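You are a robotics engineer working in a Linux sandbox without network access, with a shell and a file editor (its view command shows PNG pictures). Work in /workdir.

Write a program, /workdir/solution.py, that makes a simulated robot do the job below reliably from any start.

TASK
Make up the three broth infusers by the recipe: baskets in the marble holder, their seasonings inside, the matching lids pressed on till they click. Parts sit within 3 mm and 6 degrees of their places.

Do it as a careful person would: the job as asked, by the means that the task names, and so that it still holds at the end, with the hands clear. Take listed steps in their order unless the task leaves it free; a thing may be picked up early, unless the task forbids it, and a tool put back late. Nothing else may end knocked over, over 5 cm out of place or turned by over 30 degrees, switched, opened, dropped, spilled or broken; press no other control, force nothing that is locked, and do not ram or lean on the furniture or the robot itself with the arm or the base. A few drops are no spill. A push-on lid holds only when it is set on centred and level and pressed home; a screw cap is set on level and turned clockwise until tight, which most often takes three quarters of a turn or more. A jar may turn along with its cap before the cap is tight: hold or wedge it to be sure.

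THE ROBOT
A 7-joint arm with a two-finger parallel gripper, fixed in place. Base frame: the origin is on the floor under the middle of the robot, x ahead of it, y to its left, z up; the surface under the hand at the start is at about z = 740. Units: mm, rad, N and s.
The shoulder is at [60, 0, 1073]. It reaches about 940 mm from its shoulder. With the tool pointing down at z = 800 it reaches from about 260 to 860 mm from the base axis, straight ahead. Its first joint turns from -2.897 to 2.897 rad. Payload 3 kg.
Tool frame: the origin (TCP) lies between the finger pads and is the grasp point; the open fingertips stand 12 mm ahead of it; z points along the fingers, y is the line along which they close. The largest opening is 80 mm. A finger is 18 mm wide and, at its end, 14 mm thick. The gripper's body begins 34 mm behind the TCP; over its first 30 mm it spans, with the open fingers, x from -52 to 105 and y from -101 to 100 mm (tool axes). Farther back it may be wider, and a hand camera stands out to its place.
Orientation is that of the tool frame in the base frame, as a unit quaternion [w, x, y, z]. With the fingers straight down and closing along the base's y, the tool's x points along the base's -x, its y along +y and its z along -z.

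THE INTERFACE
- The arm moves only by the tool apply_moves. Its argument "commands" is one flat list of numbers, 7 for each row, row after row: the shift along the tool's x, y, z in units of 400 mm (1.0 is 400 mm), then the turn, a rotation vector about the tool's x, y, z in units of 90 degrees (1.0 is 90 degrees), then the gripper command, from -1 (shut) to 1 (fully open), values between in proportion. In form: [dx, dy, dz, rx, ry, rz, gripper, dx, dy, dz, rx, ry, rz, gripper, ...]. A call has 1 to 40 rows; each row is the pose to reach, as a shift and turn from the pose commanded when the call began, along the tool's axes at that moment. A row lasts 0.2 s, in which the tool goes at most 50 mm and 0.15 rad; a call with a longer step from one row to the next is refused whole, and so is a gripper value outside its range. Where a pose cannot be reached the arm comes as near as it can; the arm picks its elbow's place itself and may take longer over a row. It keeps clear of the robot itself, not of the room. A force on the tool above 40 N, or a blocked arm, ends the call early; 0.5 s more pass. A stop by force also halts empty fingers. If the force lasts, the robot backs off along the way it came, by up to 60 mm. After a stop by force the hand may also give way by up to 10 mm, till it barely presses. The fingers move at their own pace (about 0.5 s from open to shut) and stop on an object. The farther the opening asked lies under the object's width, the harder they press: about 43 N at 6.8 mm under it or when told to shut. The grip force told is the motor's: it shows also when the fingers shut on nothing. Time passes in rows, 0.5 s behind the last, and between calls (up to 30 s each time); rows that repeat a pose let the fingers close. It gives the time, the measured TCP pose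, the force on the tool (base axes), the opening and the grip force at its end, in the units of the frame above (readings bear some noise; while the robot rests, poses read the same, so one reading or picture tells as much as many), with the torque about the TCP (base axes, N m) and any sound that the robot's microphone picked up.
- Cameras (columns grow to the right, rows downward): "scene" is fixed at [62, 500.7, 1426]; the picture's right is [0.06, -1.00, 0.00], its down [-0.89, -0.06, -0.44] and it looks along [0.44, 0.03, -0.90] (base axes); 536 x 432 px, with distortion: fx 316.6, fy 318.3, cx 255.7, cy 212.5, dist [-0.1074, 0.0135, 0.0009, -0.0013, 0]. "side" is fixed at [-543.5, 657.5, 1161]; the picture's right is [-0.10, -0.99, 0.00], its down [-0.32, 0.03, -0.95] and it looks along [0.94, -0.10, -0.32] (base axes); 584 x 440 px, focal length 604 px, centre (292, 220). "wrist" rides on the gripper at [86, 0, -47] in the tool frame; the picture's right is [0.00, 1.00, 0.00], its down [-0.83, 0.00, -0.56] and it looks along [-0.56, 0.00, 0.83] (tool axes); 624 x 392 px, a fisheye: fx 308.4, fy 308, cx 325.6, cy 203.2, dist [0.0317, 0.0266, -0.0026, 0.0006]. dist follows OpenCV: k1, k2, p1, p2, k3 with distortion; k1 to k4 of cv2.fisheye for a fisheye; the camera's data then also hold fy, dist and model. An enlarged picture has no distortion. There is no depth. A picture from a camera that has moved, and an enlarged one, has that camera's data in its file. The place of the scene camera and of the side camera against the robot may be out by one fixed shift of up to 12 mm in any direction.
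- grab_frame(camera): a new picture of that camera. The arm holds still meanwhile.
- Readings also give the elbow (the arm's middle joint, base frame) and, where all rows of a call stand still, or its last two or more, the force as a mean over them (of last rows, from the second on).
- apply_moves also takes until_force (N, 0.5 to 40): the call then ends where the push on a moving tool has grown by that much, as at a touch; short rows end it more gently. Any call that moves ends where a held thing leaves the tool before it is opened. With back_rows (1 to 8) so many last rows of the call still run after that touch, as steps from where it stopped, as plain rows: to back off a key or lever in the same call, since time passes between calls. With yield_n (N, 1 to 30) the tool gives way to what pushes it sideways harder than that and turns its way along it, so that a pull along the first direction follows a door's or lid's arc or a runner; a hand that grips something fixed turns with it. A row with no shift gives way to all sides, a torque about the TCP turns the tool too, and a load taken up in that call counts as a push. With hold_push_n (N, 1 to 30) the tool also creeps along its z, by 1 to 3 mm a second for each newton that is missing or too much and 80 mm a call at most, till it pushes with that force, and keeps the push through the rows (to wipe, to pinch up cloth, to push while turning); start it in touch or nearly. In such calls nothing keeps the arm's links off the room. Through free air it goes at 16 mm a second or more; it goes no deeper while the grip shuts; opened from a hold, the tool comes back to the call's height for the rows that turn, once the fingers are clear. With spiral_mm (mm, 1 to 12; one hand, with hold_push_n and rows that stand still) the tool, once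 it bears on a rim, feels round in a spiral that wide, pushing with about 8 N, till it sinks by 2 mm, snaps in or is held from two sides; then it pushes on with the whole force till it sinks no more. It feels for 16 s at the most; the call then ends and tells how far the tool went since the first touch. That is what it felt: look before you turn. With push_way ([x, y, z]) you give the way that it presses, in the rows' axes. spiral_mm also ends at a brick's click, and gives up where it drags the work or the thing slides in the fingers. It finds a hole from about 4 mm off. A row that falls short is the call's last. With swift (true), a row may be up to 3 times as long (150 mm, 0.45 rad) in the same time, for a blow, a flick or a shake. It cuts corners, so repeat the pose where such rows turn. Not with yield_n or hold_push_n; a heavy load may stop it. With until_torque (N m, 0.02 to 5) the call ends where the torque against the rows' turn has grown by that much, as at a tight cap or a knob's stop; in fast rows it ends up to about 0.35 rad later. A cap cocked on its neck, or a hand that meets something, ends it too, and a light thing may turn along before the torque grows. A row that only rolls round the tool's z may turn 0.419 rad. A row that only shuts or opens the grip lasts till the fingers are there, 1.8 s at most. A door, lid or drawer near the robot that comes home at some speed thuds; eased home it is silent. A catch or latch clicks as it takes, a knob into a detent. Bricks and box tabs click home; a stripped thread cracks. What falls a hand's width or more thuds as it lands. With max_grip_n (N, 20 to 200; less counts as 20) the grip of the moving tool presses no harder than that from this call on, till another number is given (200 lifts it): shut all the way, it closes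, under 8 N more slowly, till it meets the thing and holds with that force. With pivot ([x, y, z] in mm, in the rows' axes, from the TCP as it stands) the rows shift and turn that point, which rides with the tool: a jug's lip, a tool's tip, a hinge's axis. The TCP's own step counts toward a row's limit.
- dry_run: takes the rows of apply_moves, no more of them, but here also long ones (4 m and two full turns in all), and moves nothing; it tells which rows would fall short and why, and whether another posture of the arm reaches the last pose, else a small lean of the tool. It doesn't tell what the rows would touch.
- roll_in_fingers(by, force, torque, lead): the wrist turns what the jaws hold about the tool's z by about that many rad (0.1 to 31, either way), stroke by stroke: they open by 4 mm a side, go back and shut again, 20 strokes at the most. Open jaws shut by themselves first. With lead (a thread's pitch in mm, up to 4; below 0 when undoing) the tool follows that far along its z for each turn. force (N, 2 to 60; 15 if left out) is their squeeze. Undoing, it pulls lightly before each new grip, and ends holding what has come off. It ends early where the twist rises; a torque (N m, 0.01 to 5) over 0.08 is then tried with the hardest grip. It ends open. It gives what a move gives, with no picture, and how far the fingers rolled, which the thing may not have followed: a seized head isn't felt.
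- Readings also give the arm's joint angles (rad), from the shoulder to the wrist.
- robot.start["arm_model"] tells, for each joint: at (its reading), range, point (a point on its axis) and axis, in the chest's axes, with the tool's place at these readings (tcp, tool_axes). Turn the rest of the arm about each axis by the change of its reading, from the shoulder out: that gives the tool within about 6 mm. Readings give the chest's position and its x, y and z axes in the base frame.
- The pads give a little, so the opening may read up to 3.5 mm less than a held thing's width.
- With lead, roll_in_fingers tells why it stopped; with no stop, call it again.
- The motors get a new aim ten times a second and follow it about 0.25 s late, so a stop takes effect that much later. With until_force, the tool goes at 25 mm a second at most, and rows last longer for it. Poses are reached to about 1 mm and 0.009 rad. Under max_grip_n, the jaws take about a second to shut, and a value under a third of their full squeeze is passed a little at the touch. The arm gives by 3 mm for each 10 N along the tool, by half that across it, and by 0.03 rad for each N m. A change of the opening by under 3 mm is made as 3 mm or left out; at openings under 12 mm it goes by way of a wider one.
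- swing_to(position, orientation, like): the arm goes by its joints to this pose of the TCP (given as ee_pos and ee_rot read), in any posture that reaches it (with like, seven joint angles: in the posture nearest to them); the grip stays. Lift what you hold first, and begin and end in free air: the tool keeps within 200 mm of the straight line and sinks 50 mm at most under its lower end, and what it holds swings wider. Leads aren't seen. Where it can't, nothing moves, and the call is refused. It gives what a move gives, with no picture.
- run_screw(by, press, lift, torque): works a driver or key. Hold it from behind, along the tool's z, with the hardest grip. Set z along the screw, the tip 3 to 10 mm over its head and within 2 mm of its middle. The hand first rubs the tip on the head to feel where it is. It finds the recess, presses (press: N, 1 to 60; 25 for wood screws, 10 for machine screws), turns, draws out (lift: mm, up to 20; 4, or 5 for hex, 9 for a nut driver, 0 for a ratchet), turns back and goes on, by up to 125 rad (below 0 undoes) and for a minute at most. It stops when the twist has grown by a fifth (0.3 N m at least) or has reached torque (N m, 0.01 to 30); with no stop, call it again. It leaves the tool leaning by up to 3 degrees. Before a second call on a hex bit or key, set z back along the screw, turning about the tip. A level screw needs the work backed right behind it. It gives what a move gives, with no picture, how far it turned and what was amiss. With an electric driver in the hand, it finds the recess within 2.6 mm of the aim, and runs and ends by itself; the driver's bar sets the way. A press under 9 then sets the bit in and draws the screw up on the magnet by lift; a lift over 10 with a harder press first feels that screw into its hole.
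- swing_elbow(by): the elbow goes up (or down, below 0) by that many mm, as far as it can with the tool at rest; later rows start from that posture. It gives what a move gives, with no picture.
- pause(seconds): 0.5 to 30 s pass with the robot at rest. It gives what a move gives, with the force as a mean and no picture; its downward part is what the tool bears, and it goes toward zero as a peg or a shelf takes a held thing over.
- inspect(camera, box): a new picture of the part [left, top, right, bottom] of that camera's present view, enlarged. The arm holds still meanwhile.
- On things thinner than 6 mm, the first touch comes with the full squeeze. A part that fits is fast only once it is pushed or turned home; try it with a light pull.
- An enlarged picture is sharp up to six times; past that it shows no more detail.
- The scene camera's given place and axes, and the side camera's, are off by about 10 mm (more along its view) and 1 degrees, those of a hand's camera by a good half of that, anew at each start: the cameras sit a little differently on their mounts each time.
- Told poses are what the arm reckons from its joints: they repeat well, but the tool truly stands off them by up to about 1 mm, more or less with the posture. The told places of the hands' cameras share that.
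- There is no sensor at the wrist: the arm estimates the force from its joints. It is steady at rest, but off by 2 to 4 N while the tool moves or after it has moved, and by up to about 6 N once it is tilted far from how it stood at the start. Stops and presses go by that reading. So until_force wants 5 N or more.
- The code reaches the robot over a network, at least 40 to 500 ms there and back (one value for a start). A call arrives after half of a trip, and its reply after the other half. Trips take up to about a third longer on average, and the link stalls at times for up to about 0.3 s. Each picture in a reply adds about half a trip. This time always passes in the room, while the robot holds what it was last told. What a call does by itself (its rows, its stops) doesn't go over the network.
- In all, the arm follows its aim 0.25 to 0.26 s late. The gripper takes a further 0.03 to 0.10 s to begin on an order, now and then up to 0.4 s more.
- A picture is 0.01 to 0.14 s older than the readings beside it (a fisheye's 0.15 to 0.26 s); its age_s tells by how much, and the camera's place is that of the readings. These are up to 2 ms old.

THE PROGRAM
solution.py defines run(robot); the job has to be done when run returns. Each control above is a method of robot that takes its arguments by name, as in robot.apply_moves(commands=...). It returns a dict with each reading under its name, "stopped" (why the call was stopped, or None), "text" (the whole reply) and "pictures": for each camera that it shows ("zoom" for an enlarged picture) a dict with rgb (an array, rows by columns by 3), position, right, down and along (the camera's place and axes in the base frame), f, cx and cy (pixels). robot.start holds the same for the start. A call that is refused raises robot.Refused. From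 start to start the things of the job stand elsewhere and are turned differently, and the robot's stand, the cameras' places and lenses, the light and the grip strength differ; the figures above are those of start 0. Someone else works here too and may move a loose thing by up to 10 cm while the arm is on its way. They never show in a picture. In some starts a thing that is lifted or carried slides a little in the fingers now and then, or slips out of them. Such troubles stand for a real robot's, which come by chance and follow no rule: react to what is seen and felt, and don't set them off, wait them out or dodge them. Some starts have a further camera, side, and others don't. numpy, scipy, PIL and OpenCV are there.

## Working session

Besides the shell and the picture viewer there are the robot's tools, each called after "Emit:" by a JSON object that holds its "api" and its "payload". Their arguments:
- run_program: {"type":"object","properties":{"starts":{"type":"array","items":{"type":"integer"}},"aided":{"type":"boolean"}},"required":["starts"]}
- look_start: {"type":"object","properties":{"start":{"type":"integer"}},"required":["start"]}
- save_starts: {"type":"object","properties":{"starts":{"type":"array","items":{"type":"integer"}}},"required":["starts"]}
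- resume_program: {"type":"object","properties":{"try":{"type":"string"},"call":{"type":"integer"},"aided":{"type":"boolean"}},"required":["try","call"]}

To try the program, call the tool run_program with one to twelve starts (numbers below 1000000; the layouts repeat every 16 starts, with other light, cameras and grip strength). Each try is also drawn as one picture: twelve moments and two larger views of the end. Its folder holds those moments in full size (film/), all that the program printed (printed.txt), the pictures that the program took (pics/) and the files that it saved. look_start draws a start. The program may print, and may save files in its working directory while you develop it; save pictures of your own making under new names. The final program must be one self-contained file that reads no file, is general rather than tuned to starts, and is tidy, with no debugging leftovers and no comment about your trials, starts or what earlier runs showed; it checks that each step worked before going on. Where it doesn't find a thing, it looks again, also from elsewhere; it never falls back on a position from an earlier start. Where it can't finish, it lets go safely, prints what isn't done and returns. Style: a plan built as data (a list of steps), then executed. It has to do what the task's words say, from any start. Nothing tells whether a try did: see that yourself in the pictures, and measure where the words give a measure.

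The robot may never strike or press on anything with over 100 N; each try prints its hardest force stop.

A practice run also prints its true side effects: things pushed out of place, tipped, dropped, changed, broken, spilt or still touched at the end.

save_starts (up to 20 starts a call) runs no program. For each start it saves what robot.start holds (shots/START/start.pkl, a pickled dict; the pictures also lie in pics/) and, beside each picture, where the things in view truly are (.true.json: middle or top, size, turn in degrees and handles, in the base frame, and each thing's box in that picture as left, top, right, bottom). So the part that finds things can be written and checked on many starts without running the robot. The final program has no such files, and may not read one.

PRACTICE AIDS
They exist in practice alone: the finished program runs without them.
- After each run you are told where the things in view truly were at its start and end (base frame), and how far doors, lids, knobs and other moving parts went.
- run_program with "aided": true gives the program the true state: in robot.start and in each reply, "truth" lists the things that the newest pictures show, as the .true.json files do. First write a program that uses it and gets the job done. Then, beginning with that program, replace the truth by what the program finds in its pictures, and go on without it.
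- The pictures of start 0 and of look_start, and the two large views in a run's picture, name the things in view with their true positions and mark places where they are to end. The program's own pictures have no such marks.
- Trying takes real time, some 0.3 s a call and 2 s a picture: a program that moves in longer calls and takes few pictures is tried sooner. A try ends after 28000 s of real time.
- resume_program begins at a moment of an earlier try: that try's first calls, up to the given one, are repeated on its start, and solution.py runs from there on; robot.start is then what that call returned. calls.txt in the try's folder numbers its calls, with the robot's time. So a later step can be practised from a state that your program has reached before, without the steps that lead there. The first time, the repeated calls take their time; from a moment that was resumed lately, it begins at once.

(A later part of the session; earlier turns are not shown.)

```bash
cd /workdir && cat src/80_cook.py
```

```text
# ---------------------------------------------------------------- looking and handling

class Cook:
    """Looks round the table and carries out the steps."""

    def __init__(self, robot):
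        self.robot, self.arm = robot, Arm(robot)
        self.mount, self.white, self.room = np.zeros(6), None, None
        self.wanted = [(step.kind, step.colour if step.kind in RIMS else "") for step in PLAN]
        self.held = self.taken = self.last_seen = None
        self.well_poses, self.insides, self.clicked = {}, {}, set()

    # ------------------------------------------------------------ looking

    def look(self):
        view = View(self.robot.grab_frame(camera="wrist")["pictures"]["wrist"], self.mount)
        if self.mount.any():
            for points in finger_points(self.arm.opening, 10.0):
                view.hide(self.arm.pose.world(points))
        return view

    def look_from(self, pose):
        self.arm.go(pose, settle=3)
        return self.look()

    def viewpoint(self, target, height, tilts=(-0.55,)):
        """The pose that has the camera as nearly straight over the target as the arm can get."""
        outward, choices = unit(azimuth(target)), []
        for pull, tilt, yaw in itertools.product(range(0, 240, 30), tilts, yaws(target, np.pi / 6, self.arm.aim.yaw)):
            pose = Pose.putting(CAMERA_AT, target + [*(-pull * outward), height], yaw, tilt * unit(yaw) + pull / height / 2 * outward)
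            choices.append((pose, pull / 20 + 0.3 * pose.turn_to(self.arm.aim)))
        return self.room.chart().roomiest(choices, OPEN, "look")

    def look_down(self, target, height):
        self.travel(self.viewpoint(target, height), self.room.chart(), OPEN)
        return self.look()

    def look_at_well(self, colour):
        """A close picture of a well, each time from the same pose."""
        if colour not in self.well_poses:
            self.well_poses[colour] = self.viewpoint(self.room.well(colour), 150, (-0.55, -0.35))
        self.travel(self.well_poses[colour], self.room.chart(), OPEN)
        return self.look()

    def find_holder(self):
        start = azimuth(self.arm.aim.at)
        for turn in (0.0, -0.6, -1.2, 0.6):
            heading = start + turn
            holder = spot_holder(self.look_from(Pose(np.r_[SHOULDER[:2] + 430 * unit(heading), 1080], heading)))
            if holder:
                return holder
        raise Trouble("the holder is not to be seen")

    def calibrate(self, holder):
        """Pictures the holder from all round, which fixes both its place and the camera's. Returns the pictures."""
        views, frames = [], []
        for target, turn, tilt, distance in HOLDER_VIEWS:
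            yaw = holder.angle + np.pi / 2 + turn
            pose = Pose.putting(CAMERA_AT + distance * CAMERA_AXES[:, 2], holder.world(target), yaw, tilt * unit(yaw))
            view = self.look_from(pose) if pose.reachable() else None
            rough = view and spot_holder(view)
            if rough:
                views.append(view)
                frames.append(fit_holder(view, rough, (8, 4)))
        if len(views) < 4:
            raise Trouble("the holder is not to be seen well enough")
        for _ in range(2):
            mount, holder = calibrate(views, frames)
            frames = [fit_holder(view, holder, (4, 3)) for view in views]
        self.mount, self.room = mount, Room(holder)
        marble = holder.world([[[u, v, 0] for u in (-132, -46, 46, 132) for v in range(-28, 40, 4)]])
        self.white = np.nanmedian(np.vstack([view.colours(marble) for view in views]), (0, 1))
        return views

    def survey(self):
        """Finds the holder, the card, the board and the loose things."""
        views = self.calibrate(self.find_holder())
        room = self.room
        room.card = find_card(views, room.holder.frame)
        if not room.card:
            raise Trouble("the recipe card is not to be seen")
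        for lookout in self.lookouts():
            view = self.look_down(lookout, 340)
            board = None if room.board else find_board(view, self.white)
            room.board = room.board or board
            self.notice(view, lookout, 260)
            if board:
                beyond = 1.5 * board.frame.origin - 0.5 * room.holder.frame.origin
                self.note_clutter([view, self.look_down(beyond, 340)])
            if room.board and len(room.loose) >= len(self.wanted):
                return
        if not room.board:
            raise Trouble("the board is not to be seen")

    def lookouts(self):
        return [self.room.holder.frame.world([u, v, TABLE - HOLDER_TOP]) for u, v in LOOKOUTS]

    def note_clutter(self, views):
        room = self.room
        sheet = on_card(*np.meshgrid(np.linspace(-CARD_WIDTH - 5, 5, 20), np.linspace(-5, CARD_LENGTH, 20)))
        known = [room.card.frame.world(sheet.reshape(-1, 3)),
                 *(slab.frame.world(box_points((slab.u, slab.v, (TABLE - slab.frame.origin[2], 0)), 20))
                   for slab in (room.holder, room.board)),
                 *(np.vstack([thing.foot, thing.foot + up(thing.height + 10)]) for thing in room.loose)]
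        for view, points in itertools.product(views, known):
            view.hide(points)
        room.clutter = cKDTree(find_clutter(views, self.white, room.board.frame.origin, 360))

    def sightings(self, view, middle, reach):
        """The things still wanted that a picture shows round the middle."""
        room = self.room
        for kind, colour in {name for name in self.wanted if name[0] in RIMS}:
            for guess in spot_rims(view, kind, colour, np.array([*middle[:2], TABLE + RIM_HEIGHT[kind]]), reach):
                guess = room.rest(view, guess, RIM_HEIGHT[kind])
                top, share = (None, 0) if guess is None else fit_rim(view, kind, colour, guess, 5.0)
                if share > 0.7 and np.linalg.norm(top - view.level(top, guess[2])) < 0.07 * np.linalg.norm(top - view.at):
                    yield Thing(kind, colour, view.level(top, guess[2]), misfit=1 - share)
        for kind, guess in spot_seasonings(view, self.white, np.array([*middle[:2], BOARD_TOP + 8]), reach):
            guess = room.rest(view, guess, SEASONINGS[kind][1][2] / 2)
            if (kind, "") in self.wanted and guess is not None and room.may_be_food(view, guess):
                found = fit_seasoning(view, self.white, kind, guess)
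                if found:
                    yield Thing(kind, "", *found)

    def notice(self, view, middle, reach):
        """Brings the list of loose things up to date with a picture. Returns those seen in it."""
        known, seen, kept = self.room.loose, list(self.sightings(view, middle, reach)), []
        doubts = {thing: thing.misfit - 0.5 * any(other.name == thing.name and thing.overlaps(other) for other in known)
                  for thing in seen}
        for thing in known:
            if apart(thing.at, middle) > reach - 10 or np.isnan(view.colours(thing.foot[None] + up(thing.height))).any():
                doubts[thing] = thing.misfit + 0.5
        for thing in sorted(doubts, key=doubts.get):
            alike = sum(other.name == thing.name for other in kept)
            if alike < self.wanted.count(thing.name) and not any(map(thing.overlaps, kept)):
                kept.append(thing)
        self.room.loose = kept
        return seen

    def locate(self, kind, colour):
        """The known things of that kind; if there are none, looks for them, first where one was lost."""
        places = self.lookouts()
        if self.last_seen is not None:
            lost = np.array([*self.last_seen[:2], TABLE])
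            places = [lost, *(lost + 110 * circle(3)), *sorted(places, key=lambda place: apart(place, lost))]
        for place in [None, *places]:
            if place is not None:
                self.notice(self.look_down(place, 370), place, 260)
            known = [thing for thing in self.room.loose if thing.name == (kind, colour)]
            if known:
                return known
        raise Trouble(f"the {kind} is not to be seen")

    # ------------------------------------------------------------ moving and gripping

    def travel(self, goal, chart, jaws=None, shunned=()):
        arm = self.arm
        load = self.held.load if self.held else np.zeros((0, 3))
        way = chart.route(arm.aim, goal, max(jaws or 0.0, arm.opening), load, shunned)
        arm.raise_elbow()
        arm.go(*way, jaws=jaws, step=25.0 if self.held else 45.0, settle=3)

    def approach(self, kind, colour):
        """Hovers over a thing till a picture from there confirms its place. Returns it with the pose to grip it."""
        arm, room, seen = self.arm, self.room, []
        for _ in range(6):
            thing = min(self.locate(kind, colour),
                        key=lambda thing: (thing not in seen, apart(thing.at, room.holder.frame.origin)))
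            self.last_seen = thing.at
            choices = [(pose, cost + 0.25 * pose.turn_to(arm.aim)) for pose, cost in grips(thing)]
            grip = room.chart(without=thing).roomiest(choices, thing.jaws, f"grip the {kind}")
            hover = grip.shifted(up(HOVER)) if grip.tilt < STEEPEST_LOOK else self.viewpoint(thing.at, 170)
            if thing in seen and np.linalg.norm(hover.at - arm.aim.at) < 15 and hover.turn_to(arm.aim) < 0.4:
                return Held(thing, grip)
            self.travel(hover, room.chart(), thing.jaws if grip.tilt < STEEPEST_LOOK else OPEN)
            seen = self.notice(self.look(), thing.at, 90)
        raise Trouble(f"the {kind} can't be made out from close by")

    def fetch(self, kind, colour):
        arm, held = self.arm, self.approach(kind, colour)
        self.travel(held.grip.shifted(up(HOVER)), self.room.chart(), held.thing.jaws)
        self.room.loose.remove(held.thing)
        limit = 200.0 if kind in SOFT else 20.0 if kind in SEASONINGS else 40.0
        arm.go(held.grip, step=5.0, settle=2, until_force=8.0, max_grip_n=limit)
        self.held = self.taken = held
        if kind in SOFT:
            arm.pinch(held.thing.width)
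        else:
            arm.go(arm.aim, jaws=0.0)
        self.check_grip()
        arm.go(held.grip.shifted(up(HOVER)), step=12.0)

    def check_grip(self):
        if not (self.arm.gripping and abs(self.arm.opening - self.held.thing.width) < 9):
            raise Trouble(f"the {self.held.thing.kind} is not in the fingers")

    def carry(self, place, hover, heading=None):
        """Takes the held thing to that height over the place. Returns the tool's yaw for setting it down."""
        yaw = self.yaw_for(place, heading)
        self.haul(self.held.pose_for(place + up(hover), yaw), place)
        return yaw

    def yaw_for(self, place, heading=None):
        held, choices = self.held, []
        for yaw in yaws(place, np.pi / 12, held.grip.yaw):
            pose = held.pose_for(place, yaw)
            askew = 0.0 if heading is None else held.askew(yaw, heading)
            choices.append((pose, 0.25 * pose.turn_to(self.arm.aim) + askew))
        return self.room.chart().roomiest(choices, held.thing.width + 14, f"set the {held.thing.kind} down").yaw

    def haul(self, goal, place):
        """Travels with the held thing, but not over any open basket other than one at the place."""
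        shunned = [basket.at for colour, basket in self.room.baskets.items()
                   if colour not in self.room.lids and apart(basket.at, place) > 30]
        self.travel(goal, self.room.chart(), shunned=shunned)
        self.check_grip()

    def show_lid(self, place):
        """Holds the lid near the place, where the camera sees nothing of its colour behind it."""
        held, room, yaw = self.held, self.room, self.yaw_for(place)
        label = room.holder.frame.world(box_points(np.c_[-LABEL_HALF, LABEL_HALF], 10) + [WELL_U[held.thing.colour], LABEL_V, 0])
        alike = np.vstack([label, place + 30 * circle(24), place + 30 * circle(24) - up(15)])
        chart, choices = room.chart(), []
        for aside in np.vstack([reach * circle(12) for reach in (50, 70, 90, 110, 130)]):
            spot = place + aside + up(45)
            pose = held.pose_for(spot, yaw)
            camera = pose.world(CAMERA_AT)
            behind = camera + (alike - camera) * (spot[2] - camera[2]) / (alike[:, 2:] - camera[2])
            if (apart(behind, spot).min() > 40 and chart.clearance([pose], held.load) > MARGINS[1]
                    and all(apart(pose.at, basket.at) > 60 for colour, basket in room.baskets.items() if colour not in room.lids)):
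                choices.append((pose, (apart(spot, place) + 0.3 * apart(spot, self.arm.aim.at)) / 40))
        self.haul(chart.roomiest(choices, KNOB_WIDTH, "look at the lid"), place)

    def measure_held(self):
        """Sees how the basket or lid now sits in the fingers."""
        thing, pose = self.held.thing, self.arm.pose
        expected = pose.world(self.held.grip.local(thing.at))
        top, slant, share = fit_held(self.look(), thing.kind, thing.colour, expected, pose)
        print("   held", (top - expected).round(1), np.degrees(slant).round(1), round(share, 2))
        if share > 0.45:
            upright = rotation(-slant) if np.linalg.norm(slant) > 0.05 else np.eye(3)
            self.held = Held(Thing(thing.kind, thing.colour, pose.at + upright @ (top - pose.at)),
                             Pose.of(pose.at, upright @ pose.axes, pose.yaw))

    def release(self):
        arm = self.arm
        arm.move(arm.aim, jaws=max(arm.opening, self.held.thing.width if self.held else 0) + 12, settle=1)
        self.held = None
        arm.go(arm.aim.shifted(up(HOVER)), step=15.0)

    def recover(self):
        """Puts back what is still held, and lifts the hand clear."""
        arm = self.arm
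        if self.held and arm.gripping:
            try:
                arm.go(arm.aim.shifted(up(20)), step=10.0)
                place, yaw = self.taken.thing.at, self.taken.grip.yaw
                self.travel(self.held.pose_for(place + up(HOVER), yaw), self.room.chart())
            except Trouble as trouble:
                print(f"The {self.held.thing.kind} goes down where it is: {trouble}.")
            foot = arm.aim.world(self.held.load)[:, 2].min()
            if arm.gripping:
                arm.move(arm.aim.shifted(up(TABLE - 2 - foot)), step=5.0, until_force=6.0)
        if self.held:
            self.last_seen = arm.aim.at
            self.release()
        arm.move(arm.aim.raised_to(max(arm.aim.at[2], TABLE + 100)), step=15.0)

    # ------------------------------------------------------------ the steps and their checks

    def seat(self, step):
        arm, well, depth = self.arm, self.room.well(step.colour), HOLDER_TOP - WELL_FLOOR
        self.fetch(step.kind, step.colour)
        for _ in range(3):
            yaw = self.carry(well, depth + 16)
            if self.held.grip.tilt < STEEPEST_LOOK:
                self.measure_held()
            seated = self.held.pose_for(well, yaw)
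            arm.go(seated.shifted(up(depth + 6)), step=6.0, settle=2)
            arm.sink_to(seated, 5.0)
            print("   seat dz", (arm.pose.at - seated.at).round(1))
            if arm.pose.at[2] < seated.at[2] + 5:
                return self.release()
            arm.go(seated.shifted(up(depth + 16)), step=6.0)
        raise Trouble("the basket does not go into its well")

    def seated(self, step):
        """Whether the basket is in its well. Notes its place and how it looks inside."""
        well, view = self.room.well(step.colour), self.look_at_well(step.colour)
        top, share = fit_rim(view, "basket", step.colour, well, 4.0)
        print("   basket", self.room.holder.frame.local(top).round(1), round(share, 2))
        if share < 0.7 or apart(top, well) > 3 or abs(top[2] - well[2]) > 7:
            return False
        self.room.baskets[step.colour] = Thing("basket", step.colour, view.level(top, well[2]))
        self.insides[step.colour] = inside(view, self.white, view.level(top, well[2]))
        return True

    def add(self, step):
        arm, holder = self.arm, self.room.holder.frame
        self.fetch(step.kind, "")
        corner = Frame(self.room.baskets[step.colour].at, holder.angle).world([*np.multiply(step.corner, 7.0), 0])
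        place = corner + up(self.held.thing.height + 0.3)
        yaw = self.carry(place, 18, holder.angle + np.pi / 2)
        arm.go(self.held.pose_for(place, yaw), step=5.0, settle=2, until_force=8.0)
        self.release()

    def added(self, step):
        before = self.insides[step.colour]
        if not self.seated(step):
            raise Trouble(f"the {step.colour} basket has left its well")
        print("   changed", changed_area(before, self.insides[step.colour]))
        return changed_area(before, self.insides[step.colour]) > 60

    def press(self, step):
        arm, place = self.arm, self.room.lid_place(step.colour)
        self.fetch(step.kind, step.colour)
        for _ in range(3):
            self.show_lid(place)
            self.measure_held()
            closed = self.held.pose_for(place, self.carry(place, 25))
            arm.go(closed.shifted(up(12)), step=6.0, settle=2)
            if arm.press_home(closed):
                self.clicked.add(step.colour)
                return self.release()
            arm.go(closed.shifted(up(25)), step=6.0)
        raise Trouble("the lid does not click")

    def pressed(self, step):
        if step.colour not in self.clicked:
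            return False
        place = self.room.lid_place(step.colour)
        top, share = fit_rim(self.look_at_well(step.colour), "lid", step.colour, place, 4.0)
        print("   lid", (top - place).round(1), round(share, 2))
        if share < 0.7 or apart(top, place) > 3:
            return False
        self.room.lids[step.colour] = Thing("lid", step.colour, place)
        return True

    def carry_out(self, step):
        """Tries a step till its check is passed. Returns whether it was."""
        do, check = {"seat": (self.seat, self.seated), "add": (self.add, self.added),
                     "press": (self.press, self.pressed)}[step.action]
        for _ in range(ATTEMPTS):
            self.taken = None
            try:
                do(step)
            except Trouble as trouble:
                print(f"Could not {step}: {trouble}.")
                self.recover()
            if self.taken and check(step):
                self.wanted.pop(0)
                return True
        return False


def run(robot):
    cook, steps = Cook(robot), list(PLAN)
    try:
        cook.survey()
        while steps and cook.carry_out(steps[0]):
            steps.pop(0)
    except (Trouble, robot.Refused) as trouble:
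        print(f"Stopped: {trouble}.")
    cook.recover()
    for step in steps:
        print(f"Not done: {step}.")
```

```bash
cd /workdir && cat src/30_view.py src/40_fit.py src/45_holder.py src/50_parts.py
```

```text
# ---------------------------------------------------------------- pictures

class View:
    """A picture of the hand camera. mount corrects the told camera pose (mm, then 1/300 rad)."""

    def __init__(self, picture, mount):
        self.picture = picture
        self.rgb = picture["rgb"].astype(np.float32)
        self.lens = np.array([[picture["f"], 0, picture["cx"]], [0, picture["fy"], picture["cy"]], [0, 0, 1]])
        left, _, right = np.linalg.svd(np.stack([picture["right"], picture["down"], picture["along"]], 1))
        self.told_axes, self.told_at = left @ right, np.array(picture["position"], float)
        self.correct(mount)

    def correct(self, mount):
        self.axes = self.told_axes @ rotation(mount[3:] / 300)
        self.at = self.told_at + self.told_axes @ mount[:3]

    def project(self, points):
        seen = (points - self.at) @ self.axes
        off = np.hypot(seen[..., 0], seen[..., 1]) + 1e-9
        angle = np.minimum(np.arctan2(off, seen[..., 2]), 1.5)
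        scale = angle * np.polyval([*self.picture["dist"][::-1], 1], angle ** 2) / off
        return seen[..., :2] * scale[..., None] * self.lens.diagonal()[:2] + self.lens[:2, 2]

    def rays(self, pixels):
        flat = cv2.fisheye.undistortPoints(np.array(pixels, float)[:, None], self.lens, np.array(self.picture["dist"]))
        rays = np.c_[flat[:, 0], np.ones(len(flat))] @ self.axes.T
        return rays / np.linalg.norm(rays, axis=1, keepdims=True)

    def level(self, point, z):
        """Where the line of sight through the point has the height z."""
        return self.at + (point - self.at) * (z - self.at[2]) / (point[..., 2:] - self.at[2])

    def hide(self, points):
        """Blanks out the part of the picture that the points span."""
        hull = cv2.convexHull(np.round(self.project(points)).astype(np.int32))
        mask = cv2.fillConvexPoly(np.zeros(self.rgb.shape[:2], np.uint8), hull, 1)
        self.rgb[cv2.dilate(mask, disc(3)) > 0] = np.nan

    def sample(self, pixels):
        """Colours at a 2-d array of pixels; NaN where there is no picture."""
        pixels = np.clip(pixels, -1e4, 1e4).astype(np.float32)
        return cv2.remap(self.rgb, pixels[..., 0], pixels[..., 1], cv2.INTER_LINEAR, borderValue=(np.nan,) * 3)

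    def colours(self, places):
        return self.sample(self.project(places))

    def plan(self, middle, reach, cell):
        """The picture laid out on a level square round the middle: the cells' places and colours."""
        places = Frame(middle).grid((reach, reach), cell)
        return places, self.colours(places)


def tint(rgb, colour):
    """About 1 on plastic of that colour, in light or shade, and 0 or less elsewhere."""
    r, g, b = np.moveaxis(rgb, -1, 0)
    if colour == "red":
        lead = 2.2 * (r - g - np.abs(g - b))
    elif colour == "yellow":
        lead = 3.2 * (np.minimum(0.85 * r, 1.15 * g) - b)
    else:
        lead = 4.0 * (g - 1.15 * np.maximum(r, 0.8 * b))
    return lead / (r + g + b + 20)


def shades(colours, white):
    logs = np.log((colours + 4) / (white + 4))
    return np.stack([logs[..., 0] - logs[..., 1], logs[..., 2] - logs[..., 1], logs.mean(-1)], -1)


def classify(colours, white):
    """For each cell the name of the seasoning or ground with the nearest shade; "" for none."""
    known = {**{kind: shade for kind, (_, _, shade) in SEASONINGS.items()}, **GROUNDS}
    seen = shades(colours, white)
    spreads = [[*[0.05 + 0.2 * np.hypot(*shade[:2])] * 2, 0.45] for shade in known.values()]
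    misses = np.stack([(((seen - shade) / spread) ** 2).sum(-1) for shade, spread in zip(known.values(), spreads)])
    return np.where(misses.min(0) < 9, np.array(list(known))[np.nan_to_num(misses).argmin(0)], "")


def disc(radius):
    size = 2 * int(round(radius)) + 1
    return cv2.getStructuringElement(cv2.MORPH_ELLIPSE, (size, size))


def blobs(mask, least, most):
    """Masks of the connected patches whose number of cells lies between the two limits."""
    count, labels, stats, _ = cv2.connectedComponentsWithStats(mask.astype(np.uint8))
    return [labels == k for k in range(1, count) if least <= stats[k, cv2.CC_STAT_AREA] <= most]


# ---------------------------------------------------------------- fitting outlines

@dataclass
class Outline:
    """Points on the edge of a coloured patch, with the directions out of the patch and along its edge."""
    points: np.ndarray
    outward: np.ndarray
    along: np.ndarray
    colour: str


@dataclass
class Trace:
    """Where an outline lies in a picture: edge pixels, their normals, which of them were seen and how many could be."""
    view: View
    pixels: np.ndarray
    normals: np.ndarray
    seen: np.ndarray
    in_view: int

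    @classmethod
    def near(cls, view, outline, reach):
        pixels = view.project(outline.points)
        normals = (view.project(outline.points + 0.1 * outline.along) - pixels)[:, ::-1] * [1, -1]
        side = np.sign(((view.project(outline.points + 0.1 * outline.outward) - pixels) * normals).sum(1))
        normals *= (side / (np.linalg.norm(normals, axis=1) + 1e-9))[:, None]
        steps = np.arange(-reach - 2, reach + 2.01, 0.5)
        profile = tint(view.sample(pixels[:, None] + normals[:, None] * steps[:, None]), outline.colour)
        fading, fall = (np.nan_to_num(-gaussian_filter1d(np.clip(profile, 0, most), 2.0, axis=1, order=1, mode="nearest"))
                        for most in (0.45, 1.6))
        inside = steps[fading.argmax(1), None] - steps
        peak = np.clip((fall * (np.abs(inside - 1) <= 1.5)).argmax(1), 1, len(steps) - 2)
        before, at, after = (fall[np.arange(len(peak)), peak + k] for k in (-1, 0, 1))
        offset = steps[peak] + 0.25 * np.clip((before - after) / (before - 2 * at + after - 1e-9), -2, 2)
        return cls(view, pixels + normals * offset[:, None], normals, fading.max(1) > 0.03, np.isfinite(profile).all(1).sum())

    def misses(self, outline):
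        """How many pixels the outline lies outside the edge."""
        return ((self.view.project(outline.points) - self.pixels) * self.normals).sum(1)[self.seen]


def softened(misses):
    """Misses for a least squares fit in which those well over 1 count little."""
    return np.sign(misses) * np.sqrt(np.log1p(misses ** 2))


def fit(view, model, guess, play, reaches):
    """Fits model(values) -> outlines to a picture, searching ever nearer (in pixels). play is how far each
    guess may be off. Returns the values and the share of the outline in view that lies on an edge."""
    def misses(trial):
        return np.concatenate([trace.misses(outline) for trace, outline in zip(traces, model(guess + trial * play))])

    change = np.zeros(len(guess))
    for reach in reaches:
        traces = [Trace.near(view, outline, reach) for outline in model(guess + change * play)]
        if sum(trace.seen.sum() for trace in traces) < 12:
            return guess, 0.0
        change = least_squares(lambda trial: np.r_[softened(misses(trial) / max(1.0, reach / 4)), 2 * trial],
                               change, max_nfev=25).x
    possible = sum(max(trace.in_view, 0.6 * len(trace.seen)) for trace in traces)
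    return guess + change * play, min(1.0, (np.abs(misses(change)) < 2.0).sum() / possible)


# ---------------------------------------------------------------- the holder

def spot_holder(view):
    """The holder's rough frame: from a yellow patch, the way along which the labels' plain ends line up."""
    places, colours = view.plan(np.array([*view.at[:2], HOLDER_TOP]), 750, 3.0)
    ends = np.array([[[u + 92 + side * along, v, 0] for along in (28, 33, 38) for v in (-2, 5, 12)]
                     for u in WELL_U.values() for side in (-1, 1)])
    best, most = None, 0.45
    for blob in blobs(tint(colours, "yellow") > 0.4, 1800 / 9, 4200 / 9):
        tries = [(Frame(places[blob].mean(0), angle), scale)
                 for angle in np.radians(np.arange(0, 360)) for scale in (0.95, 0.975, 1.0, 1.025, 1.05)]
        seen = view.colours(np.array([frame.world(ends * scale).reshape(-1, 3) for frame, scale in tries]))
        seen = seen.reshape(len(tries), 3, 2, -1, 3)
        shares = np.stack([np.clip(tint(seen[:, k], colour), 0, 0.8).mean(-1) for k, colour in enumerate(WELL_U)], 1)
        scores = np.nan_to_num(shares.min((1, 2)) + shares.mean((1, 2))) / 2
        if scores.max() > most:
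            frame, scale = tries[scores.argmax()]
            best, most = Frame(frame.world([92 * scale, -LABEL_V, 0]), wrap(frame.angle)), scores.max()
    return best


def label_outlines(holder):
    outward = np.repeat([[1.0, 0, 0], [-1, 0, 0], [0, 1, 0], [0, -1, 0]], 14, axis=0)
    along = np.cross(up(1), outward)
    edge = (outward + np.tile(np.linspace(-0.9, 0.9, 14), 4)[:, None] * along) * LABEL_HALF
    turn = rotation(up(holder.angle)).T
    return [Outline(holder.world(edge + [u, LABEL_V, 0.3]), outward @ turn, along @ turn, colour)
            for colour, u in WELL_U.items()]


def fit_holder(view, rough, reaches):
    """The holder's frame in one picture."""
    values, _ = fit(view, lambda values: label_outlines(Frame(values[:3], values[3])),
                    np.r_[rough.origin, rough.angle], np.array([20.0, 20.0, 20.0, 0.2]), reaches)
    return Frame(values[:3], values[3])


def calibrate(views, frames):
    """The camera's mount and the holder's frame that explain all pictures at once, given its frame in each.
    The last three values are how far each colour bleeds over its edge."""
    traces = [[Trace.near(view, outline, 3) for outline in label_outlines(frame)] for view, frame in zip(views, frames)]

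    def cost(values, scale):
        outlines = label_outlines(Frame(values[:3], values[3] / 100))
        for view in views:
            view.correct(values[4:10])
        misses = [trace.misses(outline) + bleed for row in traces for trace, outline, bleed in zip(row, outlines, values[10:])]
        return np.r_[softened(np.concatenate(misses) / scale) * scale, 8 * (values[2] - HOLDER_TOP), values[4:] / 5]

    values = np.r_[frames[0].origin, frames[0].angle * 100, np.zeros(9)]
    for scale in (30.0, 1.0):
        values = least_squares(cost, values, args=(scale,), max_nfev=30).x
    return values[4:10], Frame(values[:3], values[3] / 100)


# ---------------------------------------------------------------- baskets and lids

def wall_outline(view, colour, top, axes, outward, radius, depth, side):
    """The silhouette of a round wall in the given directions from its axis."""
    edge = top + radius * outward
    facing = side * ((view.at - edge) * outward).sum(1) > 0
    return Outline(edge - depth * np.outer(facing, axes[:, 2]), side * outward, np.cross(axes[:, 2], outward), colour)


def rim_outlines(view, kind, colour, top, axes):
    """The silhouette of a basket's band or a lid's disc, given the middle of its top and its axes."""
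    return [wall_outline(view, colour, top, axes, circle(60) @ axes.T, *wall) for wall in RIMS[kind]]


def search_reaches(view, place, play):
    pixel = np.linalg.norm(place - view.at) / view.lens[0, 0]
    return [max(3.0, reach / pixel) for reach in (play, play / 2, play / 4, 1.0)]


def fit_rim(view, kind, colour, top, play):
    """The middle of an upright rim's top, from a guess that is off by up to play, and the share of it that is seen."""
    return fit(view, lambda top: rim_outlines(view, kind, colour, top, np.eye(3)),
               top, np.array([2 * play, 2 * play, 6.0]), search_reaches(view, top, play))


def fit_held(view, kind, colour, top, pose):
    """Like fit_rim for a part that may have slid and swung between the pads. Also gives its swing, a rotation vector."""
    across, hinge, along = pose.axes.T
    pivot = top + up(KNOB_HEIGHT - 2 if kind == "lid" else -RIMS["basket"][0][1] / 2)

    def placed(values):
        axes = rotation(values[3] * hinge)
        return pivot + values[:3] @ [across, hinge, along] + axes @ (top - pivot), axes

    def model(values):
        place, axes = placed(values)
        if kind == "basket":
            return rim_outlines(view, kind, colour, place, axes)
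        near = wall_outline(view, colour, place, axes, arc(pose.yaw + np.pi, 1.8, 40) @ axes.T, *RIMS[kind][0])
        far = [wall_outline(view, colour, place + rise * axes[:, 2], axes, arc(pose.yaw, 6 / radius, 12) @ axes.T, radius, 0, 1)
               for radius, rise in ((RIMS[kind][0][0], 0.0), (KNOB_WIDTH / 2, KNOB_HEIGHT))]
        return [near, max(far, key=lambda outline: view.project(outline.points)[:, 1].mean())]

    values, share = fit(view, model, np.zeros(4), np.array([4.0, 1.0, 4.0, 0.3]), search_reaches(view, top, 10.0))
    return placed(values)[0], values[3] * hinge, share


def spot_rims(view, kind, colour, middle, reach):
    """Likely places of a rim of that kind and colour, at the height of the middle, the best first."""
    places, colours = view.plan(middle - up(RIMS[kind][0][1] / 2), reach + 42, 1.5)
    coloured = np.clip(np.nan_to_num(tint(colours, colour)), 0, 0.8).astype(np.float32)
    radius = np.hypot(*np.mgrid[-42:42.1:1.5, -42:42.1:1.5])
    zones = {"basket": ((25, 30, 1), (0, 16, -1), (36, 42, -0.5)), "lid": ((0, 16, 0.5), (16, 28, 0.5), (33, 40, -1))}
    kernel = sum(weight * zone / zone.sum() for low, high, weight in zones[kind]
                 for zone in [(low <= radius) & (radius <= high)])
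    score = cv2.filter2D(coloured, -1, kernel, borderType=cv2.BORDER_CONSTANT)
    peaks = (score == cv2.dilate(score, np.ones((21, 21)))) & (score > {"basket": 0.15, "lid": 0.45}[kind])
    return [np.r_[place[:2], middle[2]] for place in places[peaks][np.argsort(-score[peaks])[:4]]]
```

```bash
cd /workdir && cat src/55_room.py src/60_seasonings.py src/70_space.py
```

```text
# ---------------------------------------------------------------- card, board and clutter

def stereo(first, second):
    """The places of the marks that two pictures have in common."""
    sift = cv2.SIFT_create(contrastThreshold=0.015)
    (marks, looks), (others, other_looks) = (
        sift.detectAndCompute(cv2.cvtColor(view.picture["rgb"], cv2.COLOR_RGB2GRAY), None) for view in (first, second))
    pairs = [best for best, next_best in cv2.BFMatcher().knnMatch(looks, other_looks, k=2)
             if best.distance < 0.8 * next_best.distance]
    rays = first.rays([marks[pair.queryIdx].pt for pair in pairs])
    other_rays = second.rays([others[pair.trainIdx].pt for pair in pairs])
    across, base = np.cross(rays, other_rays), second.at - first.at
    size = np.linalg.norm(across, axis=1) + 1e-9
    depth = (np.cross(base, other_rays) * across).sum(1) / size ** 2
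    return (first.at + depth[:, None] * rays)[(np.abs(across @ base) / size < 1.5) & (depth > 0)]


def on_card(u, rise):
    """Card frame places from the distance to the right and up the slope."""
    return np.stack([u, rise * np.sin(CARD_LEAN), rise * np.cos(CARD_LEAN)], -1)


def find_card(views, holder):
    """The ground under the recipe card, in the frame of its lower right corner; or None."""
    marks = holder.local(np.vstack([stereo(*pair) for pair in itertools.combinations(views, 2)]))
    u, v, z = (marks + up(HOLDER_TOP - TABLE)).T
    raised = (z > 40) & (z < 270) & (v > 40) & (v < 400) & (np.abs(u) < 450)
    if raised.sum() < 15:
        return None
    u, foot = u[raised], (v - z * np.tan(CARD_LEAN))[raised]
    line = least_squares(lambda ab: ab[0] + ab[1] * u - foot, [np.median(foot), 0.0], loss="cauchy", f_scale=3.0)
    if (np.abs(line.fun) < 4).sum() < 15:
        return None
    frame = Frame(holder.world([0, line.x[0], TABLE - HOLDER_TOP]), holder.angle + np.arctan(line.x[1]))
    along = np.arange(-600.0, 500.0)
    places = frame.world(on_card(*np.meshgrid(along, np.arange(20.0, 160.0, 2))))
    light = np.concatenate([view.colours(places).min(-1) for view in views])
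    paper = np.nanquantile(np.vstack([light, 0 * along]), 0.7, axis=0)
    window = np.r_[-np.ones(20), np.ones(20), np.zeros(int(CARD_WIDTH) - 40), np.ones(20), -np.ones(20)]
    right = along[np.correlate(paper, window).argmax() + len(window) - 20]
    return Slab(Frame(frame.world([right, 0, 0]), frame.angle), (-CARD_WIDTH, 0), (0, CARD_LENGTH * np.sin(CARD_LEAN)))


def find_board(view, white):
    """The top of the dark board, if all of it is in the picture; or None."""
    places, colours = view.plan(np.array([*view.at[:2], BOARD_TOP]), 400, 2.0)
    dark = (classify(cv2.GaussianBlur(colours, (0, 0), 0.8), white) == "board").astype(np.uint8)
    dark = cv2.morphologyEx(dark, cv2.MORPH_OPEN, disc(1))
    solid = cv2.morphologyEx(cv2.morphologyEx(dark, cv2.MORPH_CLOSE, disc(8)), cv2.MORPH_OPEN, disc(20))
    for blob in blobs(solid, 38000 / 4, 65000 / 4):
        middle, (width, length), degrees = cv2.minAreaRect(places[blob][:, :2].astype(np.float32))
        if blob.sum() * 4 > 0.8 * width * length:
            frame = Frame(np.array([*middle, BOARD_TOP]), np.radians(degrees))
            return Slab(frame, (-width / 2, width / 2), (-length / 2, length / 2))
    return None


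def find_clutter(views, white, middle, reach):
    """Places where something hides the table in one picture while none shows it bare.
    What is known has to be hidden in the pictures."""
    places = np.vstack([Frame(np.array([*middle[:2], TABLE + height])).grid((reach, reach), 3.0)
                        for height in np.linspace(0, CLUTTER_HEIGHT, 12)])
    covered, bare = [], []
    for view in views:
        colours = cv2.GaussianBlur(view.colours(places), (0, 0), 0.5)
        bare.append(np.isin(classify(colours, white), ("table", "shadow")))
        covered.append(~np.isnan(colours[..., 0]) & (apart(view.level(places, TABLE), middle) < reach))
    taken = np.any(covered, 0) & ~np.any(bare, 0)
    return places[cv2.morphologyEx(taken.astype(np.uint8), cv2.MORPH_OPEN, disc(2)) > 0]


# ---------------------------------------------------------------- seasonings

def surface(kind):
    """Points on a seasoning, about its middle."""
    shape, size, _ = SEASONINGS[kind]
    points = np.array([[*(np.cos(rise) * way[:2]), np.sin(rise)]
                       for rise in np.linspace(-1.5, 1.5, 12) for way in circle(24) @ rotation(up(0.01))])
    for axes in ROUND_ABOUT[shape]:
        points[:, axes] /= np.linalg.norm(points[:, axes], axis=1, keepdims=True)
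    return points * size / 2


def spot_seasonings(view, white, middle, reach):
    """(kind, place at the height of the middle) of all patches with a seasoning's shade and size."""
    places, colours = view.plan(middle, reach + 20, 1.0)
    names = classify(cv2.GaussianBlur(colours, (0, 0), 0.8), white)
    radius = np.hypot(*np.mgrid[-20:21, -20:21])
    core, ring = radius <= 7.5, (radius >= 15) & (radius <= 20)
    found = []
    for kind in SEASONINGS:
        score = cv2.filter2D((names == kind).astype(np.float32), -1, core / core.sum() - 1.5 * ring / ring.sum())
        found += [(kind, places[blob].mean(0)) for blob in blobs(score > 0.55, 3, 400)]
    return found


def silhouette(names, kind):
    """The cells (of 0.5 mm) that the seasoning in the middle covers, or None."""
    around, counts = np.unique(np.r_[names[0], names[-1], names[:, 0], names[:, -1]], return_counts=True)
    mask = ~np.isin(names, [*GROUNDS, *PALE, *around[counts > 60]]) | np.isin(names, PALE if kind in PALE else kind)
    if kind not in PALE:
        mask = cv2.morphologyEx(mask.astype(np.uint8), cv2.MORPH_CLOSE, disc(4))
    mask = cv2.morphologyEx(mask.astype(np.uint8), cv2.MORPH_OPEN, disc(14 if kind in PALE else 6))
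    return next((blob for blob in blobs(mask, 600, 3200) if blob[38:59, 38:59].mean() > 0.5), None)


def lettering(colours, white, blob):
    """The depth of the darkest stroke in a patch: it tells a label from a pale seasoning."""
    light = np.where(blob, cv2.GaussianBlur(np.nan_to_num(shades(colours, white)[..., 2]), (0, 0), 1.0), -3.0)
    return cv2.morphologyEx(light, cv2.MORPH_BLACKHAT, disc(12))[cv2.erode(blob.astype(np.uint8), disc(5)) > 0].max()


def fit_seasoning(view, white, kind, guess):
    """The middle and the heading that explain a seasoning's silhouette near the guess, and the misfit; or None."""
    places, colours = view.plan(guess, 24, 0.5)
    names = classify(cv2.GaussianBlur(colours, (0, 0), 1.0), white)
    blob = silhouette(names, kind)
    if blob is None or np.isnan(colours[cv2.dilate(blob.astype(np.uint8), disc(2)) > 0]).any():
        return None
    ways, sight = circle(24)[:, :2], guess - view.at
    extents = ((places[blob] - guess)[:, :2] @ ways.T).max(0)
    basis, points, fits = np.c_[ways, np.ones(len(ways))], surface(kind), []
    for heading in np.radians(np.arange(0, 180, 3)):
        turned = points @ rotation(up(heading)).T
        shadow = turned[:, :2] - np.outer(turned[:, 2], sight[:2] / sight[2])
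        values, squares = np.linalg.lstsq(basis, extents - (shadow @ ways.T).max(0), rcond=None)[:2]
        fits.append((np.sqrt(squares[0] / len(ways)), heading, *values))
    misfit, heading, dx, dy, growth = min(fits)
    misfit += abs(growth) / 2 + (12 * lettering(colours, white, blob) if kind in PALE else 3 * (names[blob] != kind).mean())
    return (guess + [dx, dy, 0], heading, misfit) if misfit < (3.0 if kind in PALE else 4.0) else None


def inside(view, white, top):
    """The shades, in cells of 1 mm, of what lies in the basket with that top."""
    middle = np.array([*top[:2], WELL_FLOOR + 14])
    places, colours = view.plan(middle, 45, 1.0)
    seen = shades(cv2.GaussianBlur(colours, (0, 0), 1.2), white)
    around = apart(places, middle) > 38
    return np.where(apart(places, middle)[..., None] < 25, seen - np.nanmedian(seen[around], 0), 0)


def changed_area(before, now):
    changed = (np.abs(now - before) > [0.15, 0.15, 0.2]).any(-1)
    return cv2.morphologyEx(changed.astype(np.uint8), cv2.MORPH_OPEN, disc(2)).sum()


# ---------------------------------------------------------------- what stands where, and ways past it

@dataclass(eq=False)
class Thing:
    """A loose thing: at is the middle of a seasoning, or of the top of a basket's or lid's rim."""
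    kind: str
    colour: str
    at: np.ndarray
    heading: float = 0.0
    misfit: float = 0.0

    @property
    def name(self):
        return self.kind, self.colour

    @property
    def width(self):
        """What the fingers span."""
        return {"basket": 2 * RIMS["basket"][0][0], "lid": KNOB_WIDTH}.get(self.kind) or SEASONINGS[self.kind][1][1]

    @property
    def jaws(self):
        """The opening with which the fingers go round it."""
        return self.width + 17

    @property
    def height(self):
        """How far at lies over the foot."""
        return RIM_HEIGHT.get(self.kind) or SEASONINGS[self.kind][1][2] / 2

    @property
    def period(self):
        """The least turn after which it looks the same; a small one for round things."""
        shape, (length, width, _), _ = SEASONINGS.get(self.kind, ("drum", (0, 0, 0), None))
        return np.pi if length > width else np.pi / 2 if shape == "block" else np.pi / 12

    @property
    def tiers(self):
        """Upright cylinders that cover it: radius, and top over at."""
        if self.kind in SEASONINGS:
            return [(np.hypot(*SEASONINGS[self.kind][1][:2]) / 2 - 1, self.height + 2)]
        return [(RIMS[self.kind][0][0], 0.0)] + [(KNOB_WIDTH / 2, KNOB_HEIGHT)] * (self.kind == "lid")

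    @property
    def foot(self):
        return self.at + circle(16) * self.tiers[0][0] - up(self.height)

    def overlaps(self, other):
        return apart(self.at, other.at) < max(self.tiers[0][0], other.tiers[0][0], 12.0)


@dataclass
class Held:
    """A thing in the fingers: with the tool at grip, it is upright at its place."""
    thing: Thing
    grip: Pose

    @property
    def load(self):
        """Its foot in the tool frame."""
        return self.grip.local(self.thing.foot)

    def pose_for(self, place, yaw):
        lean = rotation(up(yaw - self.grip.yaw))[:2, :2] @ self.grip.lean
        return Pose.putting(self.grip.local(self.thing.at), place, yaw, lean)

    def askew(self, yaw, heading):
        """How far from the heading the thing lies when the tool has that yaw."""
        turns = 2 * np.pi / self.thing.period
        return abs(wrap((self.thing.heading + yaw - self.grip.yaw - heading) * turns)) / turns


class Room:
    """The kit on the table."""

    def __init__(self, holder):
        self.holder = Slab(holder, HOLDER_U, HOLDER_V)
        self.card = self.board = None
        self.clutter = cKDTree(np.zeros((0, 3)))
        self.loose, self.baskets, self.lids = [], {}, {}

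    def well(self, colour):
        """Where the top of that basket's rim belongs."""
        return self.holder.frame.world([WELL_U[colour], 0, WELL_FLOOR + RIM_HEIGHT["basket"] - HOLDER_TOP])

    def lid_place(self, colour):
        return self.baskets[colour].at + up(RIMS["lid"][0][1])

    def rest(self, view, point, height):
        """Where a thing seen at the point stands, given the point's height over its foot.
        None if what is seen there is the card or clutter."""
        seen = view.level(point, np.arange(TABLE, TABLE + 260, 3)[:, None])
        under = self.card.frame.local(seen)
        if (self.card.covers(seen) & (under[:, 2] * np.tan(CARD_LEAN) < under[:, 1]) & (seen[:, 2] > point[2] - 8)).any():
            return None
        for basket in self.baskets.values():
            place = view.level(point, basket.at[2] + height)
            if apart(place, basket.at) < 22:
                return place
        for slab in (self.holder, self.board):
            place = slab and view.level(point, slab.frame.origin[2] + height)
            if slab and slab.covers(place):
                return place
        return None if self.clutter.query(seen)[0].min() < 3 else view.level(point, TABLE + height)

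    def may_be_food(self, view, place):
        """Whether what is seen at the place is near the board or the holder, and neither a label nor in a basket."""
        if not self.board or not (self.board.covers(place, 100) or self.holder.covers(place, 250)):
            return False
        aside = self.holder.frame.local(view.level(place, HOLDER_TOP)) - [0, LABEL_V, 0]
        for colour, u in WELL_U.items():
            if (np.abs(aside - [u, 0, 0]) < LABEL_HALF + 1).all() and tint(view.colours(place[None, None]), colour) > 0.2:
                return False
        return all(apart(view.level(place, basket.at[2]), basket.at) > 28 for basket in self.baskets.values())

    def chart(self, without=None):
        frame, half, cell = self.holder.frame, np.array([700.0, 460.0]), 2.0
        cells = frame.grid(half, cell)
        heights = np.full(cells.shape[:2], TABLE, np.float32)
        for slab in filter(None, (self.board, self.holder)):
            heights[slab.covers(cells)] = slab.frame.origin[2]
        if self.card:
            under = self.card.covers(cells, 3.0)
            heights[under] = TABLE + np.maximum(self.card.frame.local(cells[under])[:, 1], 3) / np.tan(CARD_LEAN)
        chart = Chart(frame, half, cell, heights, self.clutter)
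        for thing in (*self.loose, *self.baskets.values(), *self.lids.values()):
            for radius, top in thing.tiers if thing is not without else ():
                row, column = chart.cells(thing.at)
                window = np.s_[max(row - 20, 0):row + 21, max(column - 20, 0):column + 21]
                np.maximum(heights[window], thing.at[2] + top, out=heights[window],
                           where=apart(cells[window], thing.at) <= radius)
        chart.layers = [cv2.dilate(heights, disc(margin / cell)) + margin for margin in MARGINS]
        return chart


@dataclass
class Chart:
    """The heights of the kit on the table, copies of them swollen by each of the margins, and the clutter's points."""
    frame: Frame
    half: np.ndarray
    cell: float
    heights: np.ndarray
    clutter: cKDTree
    layers: list = None

    def cells(self, points):
        u, v = np.moveaxis(np.round((self.frame.local(points)[..., :2] + self.half) / self.cell).astype(int), -1, 0)
        return np.clip(v, 0, self.heights.shape[0] - 1), np.clip(u, 0, self.heights.shape[1] - 1)

    def clearance(self, poses, points):
        """The largest of the margins that the tool frame points keep in all the poses."""
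        places = np.vstack([pose.world(points) for pose in poses])
        cells, gap = self.cells(places), self.clutter.query(places, distance_upper_bound=MARGINS[-1])[0].min()
        return max([0.0] + [margin for margin, layer in zip(MARGINS, self.layers)
                            if margin <= gap and (places[:, 2] >= layer[cells]).all()])

    def cramp(self, pose, opening):
        """A cost for how tight a pose and the way down to it are for the arm and the hand; infinite if it can't be taken."""
        poses = [pose.shifted(up(rise)) for rise in np.linspace(0, HOVER, 5)]
        body = poses[0].reachable() and poses[-1].reachable() and self.clearance(poses, BODY_POINTS)
        if not body or not self.clearance(poses, np.vstack(finger_points(opening))):
            return np.inf
        wound_up = pose.yaw - azimuth(pose.at) < ROLL[0] + 0.15
        return 12 / body + max(0.0, pose.posture()[0] - 690) / 25 + 3 * wound_up

    def roomiest(self, choices, opening, what):
        return cheapest(choices, lambda pose: self.cramp(pose, opening), f"no room to {what}")

    def route(self, start, goal, opening, load, shunned):
        """The corners of a short, low way. load are points of a held thing; it isn't carried over the shunned places."""
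        def length(way):
            return sum(np.linalg.norm(b.at - a.at) for a, b in zip([start, *way], way))

        def risk(way):
            poses = [pose for a, b in zip([start, *way], way) for pose in a.line_to(b, 10.0, 0.08)]
            kept = self.clearance(poses[::5], hand) and self.clearance(poses, hand)
            if not kept or not all(pose.reachable() for pose in poses[4:]):
                return np.inf
            over = any(apart(pose.at, place) < 50 for pose in poses for place in shunned)
            return 500 * (max(0.0, margin / kept - 1) + over)

        hand = np.vstack([BODY_POINTS, *finger_points(opening, 10.0), load])
        margin = min(MARGINS[2], self.clearance([start], hand), self.clearance([goal], hand))
        low, high = sorted((start.at[2], goal.at[2]))
        detours = [end + way * reach for way in circle(10)
                   for end, reach in ((start.at, 75), (start.at, 150), (goal.at, 75), (goal.at, 150), ((start.at + goal.at) / 2, 180))]
        ways = [[goal]]
        for z in (low, high, high + 30, high + 80, high + 160):
            first, last = start.raised_to(z), goal.raised_to(max(z, goal.at[2]))
            ways.append([first, last, goal])
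            for detour in detours:
                between = first.towards(last, apart(detour, start.at) / (apart(detour, start.at) + apart(detour, goal.at)))
                between.at = np.array([*detour[:2], z])
                ways += [[first, between, last, goal], [first, between, between.raised_to(last.at[2]), last, goal]]
        return cheapest([(way, length(way)) for way in ways], risk, "no clear way")


def cheapest(choices, surcharge, failure):
    """Of (choice, cost) pairs, the choice for which the cost and its surcharge together are least."""
    best, least = None, np.inf
    for choice, cost in sorted(choices, key=lambda pair: pair[1]):
        total = cost + surcharge(choice) if cost < least else np.inf
        if total < least:
            best, least = choice, total
    if best is None:
        raise Trouble(failure)
    return best


def grips(thing):
    """The tool poses from which the pads can close on a thing, each with a cost for how far it is from square and upright."""
    twists = 0.15 * np.arange(-3, 4) if thing.period > 2 else 0.15 * np.arange(-5, 6) if thing.period > 1 else (0, 0.13)
    lists = (0.0, -0.15, 0.15) if thing.kind in SEASONINGS else (0.0,)
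    floor = thing.at[2] - (0.0 if thing.kind == "lid" else thing.height)
    for tilt, twist, aside in itertools.product(0.1 * np.arange(-9, 9), twists, lists):
        lowest = floor + 2.2 + PAD_HALF * (np.cos(tilt) + abs(np.sin(tilt))) + abs(aside) * (thing.width / 2 + 14)
        middle = np.array([*thing.at[:2], max(lowest, thing.at[2] - RIMS["basket"][0][1] / 2)])
        for yaw in yaws(thing.at, thing.period, thing.heading + twist):
            cost = 2.5 * abs(tilt) + 3 * (tilt > STEEPEST_LOOK) + 3 * abs(twist) * (thing.period > 1) + 15 * abs(aside)
            yield Pose.putting(up(PAD_MIDDLE), middle, yaw, tilt * unit(yaw) + aside * unit(yaw + np.pi / 2)), cost
```

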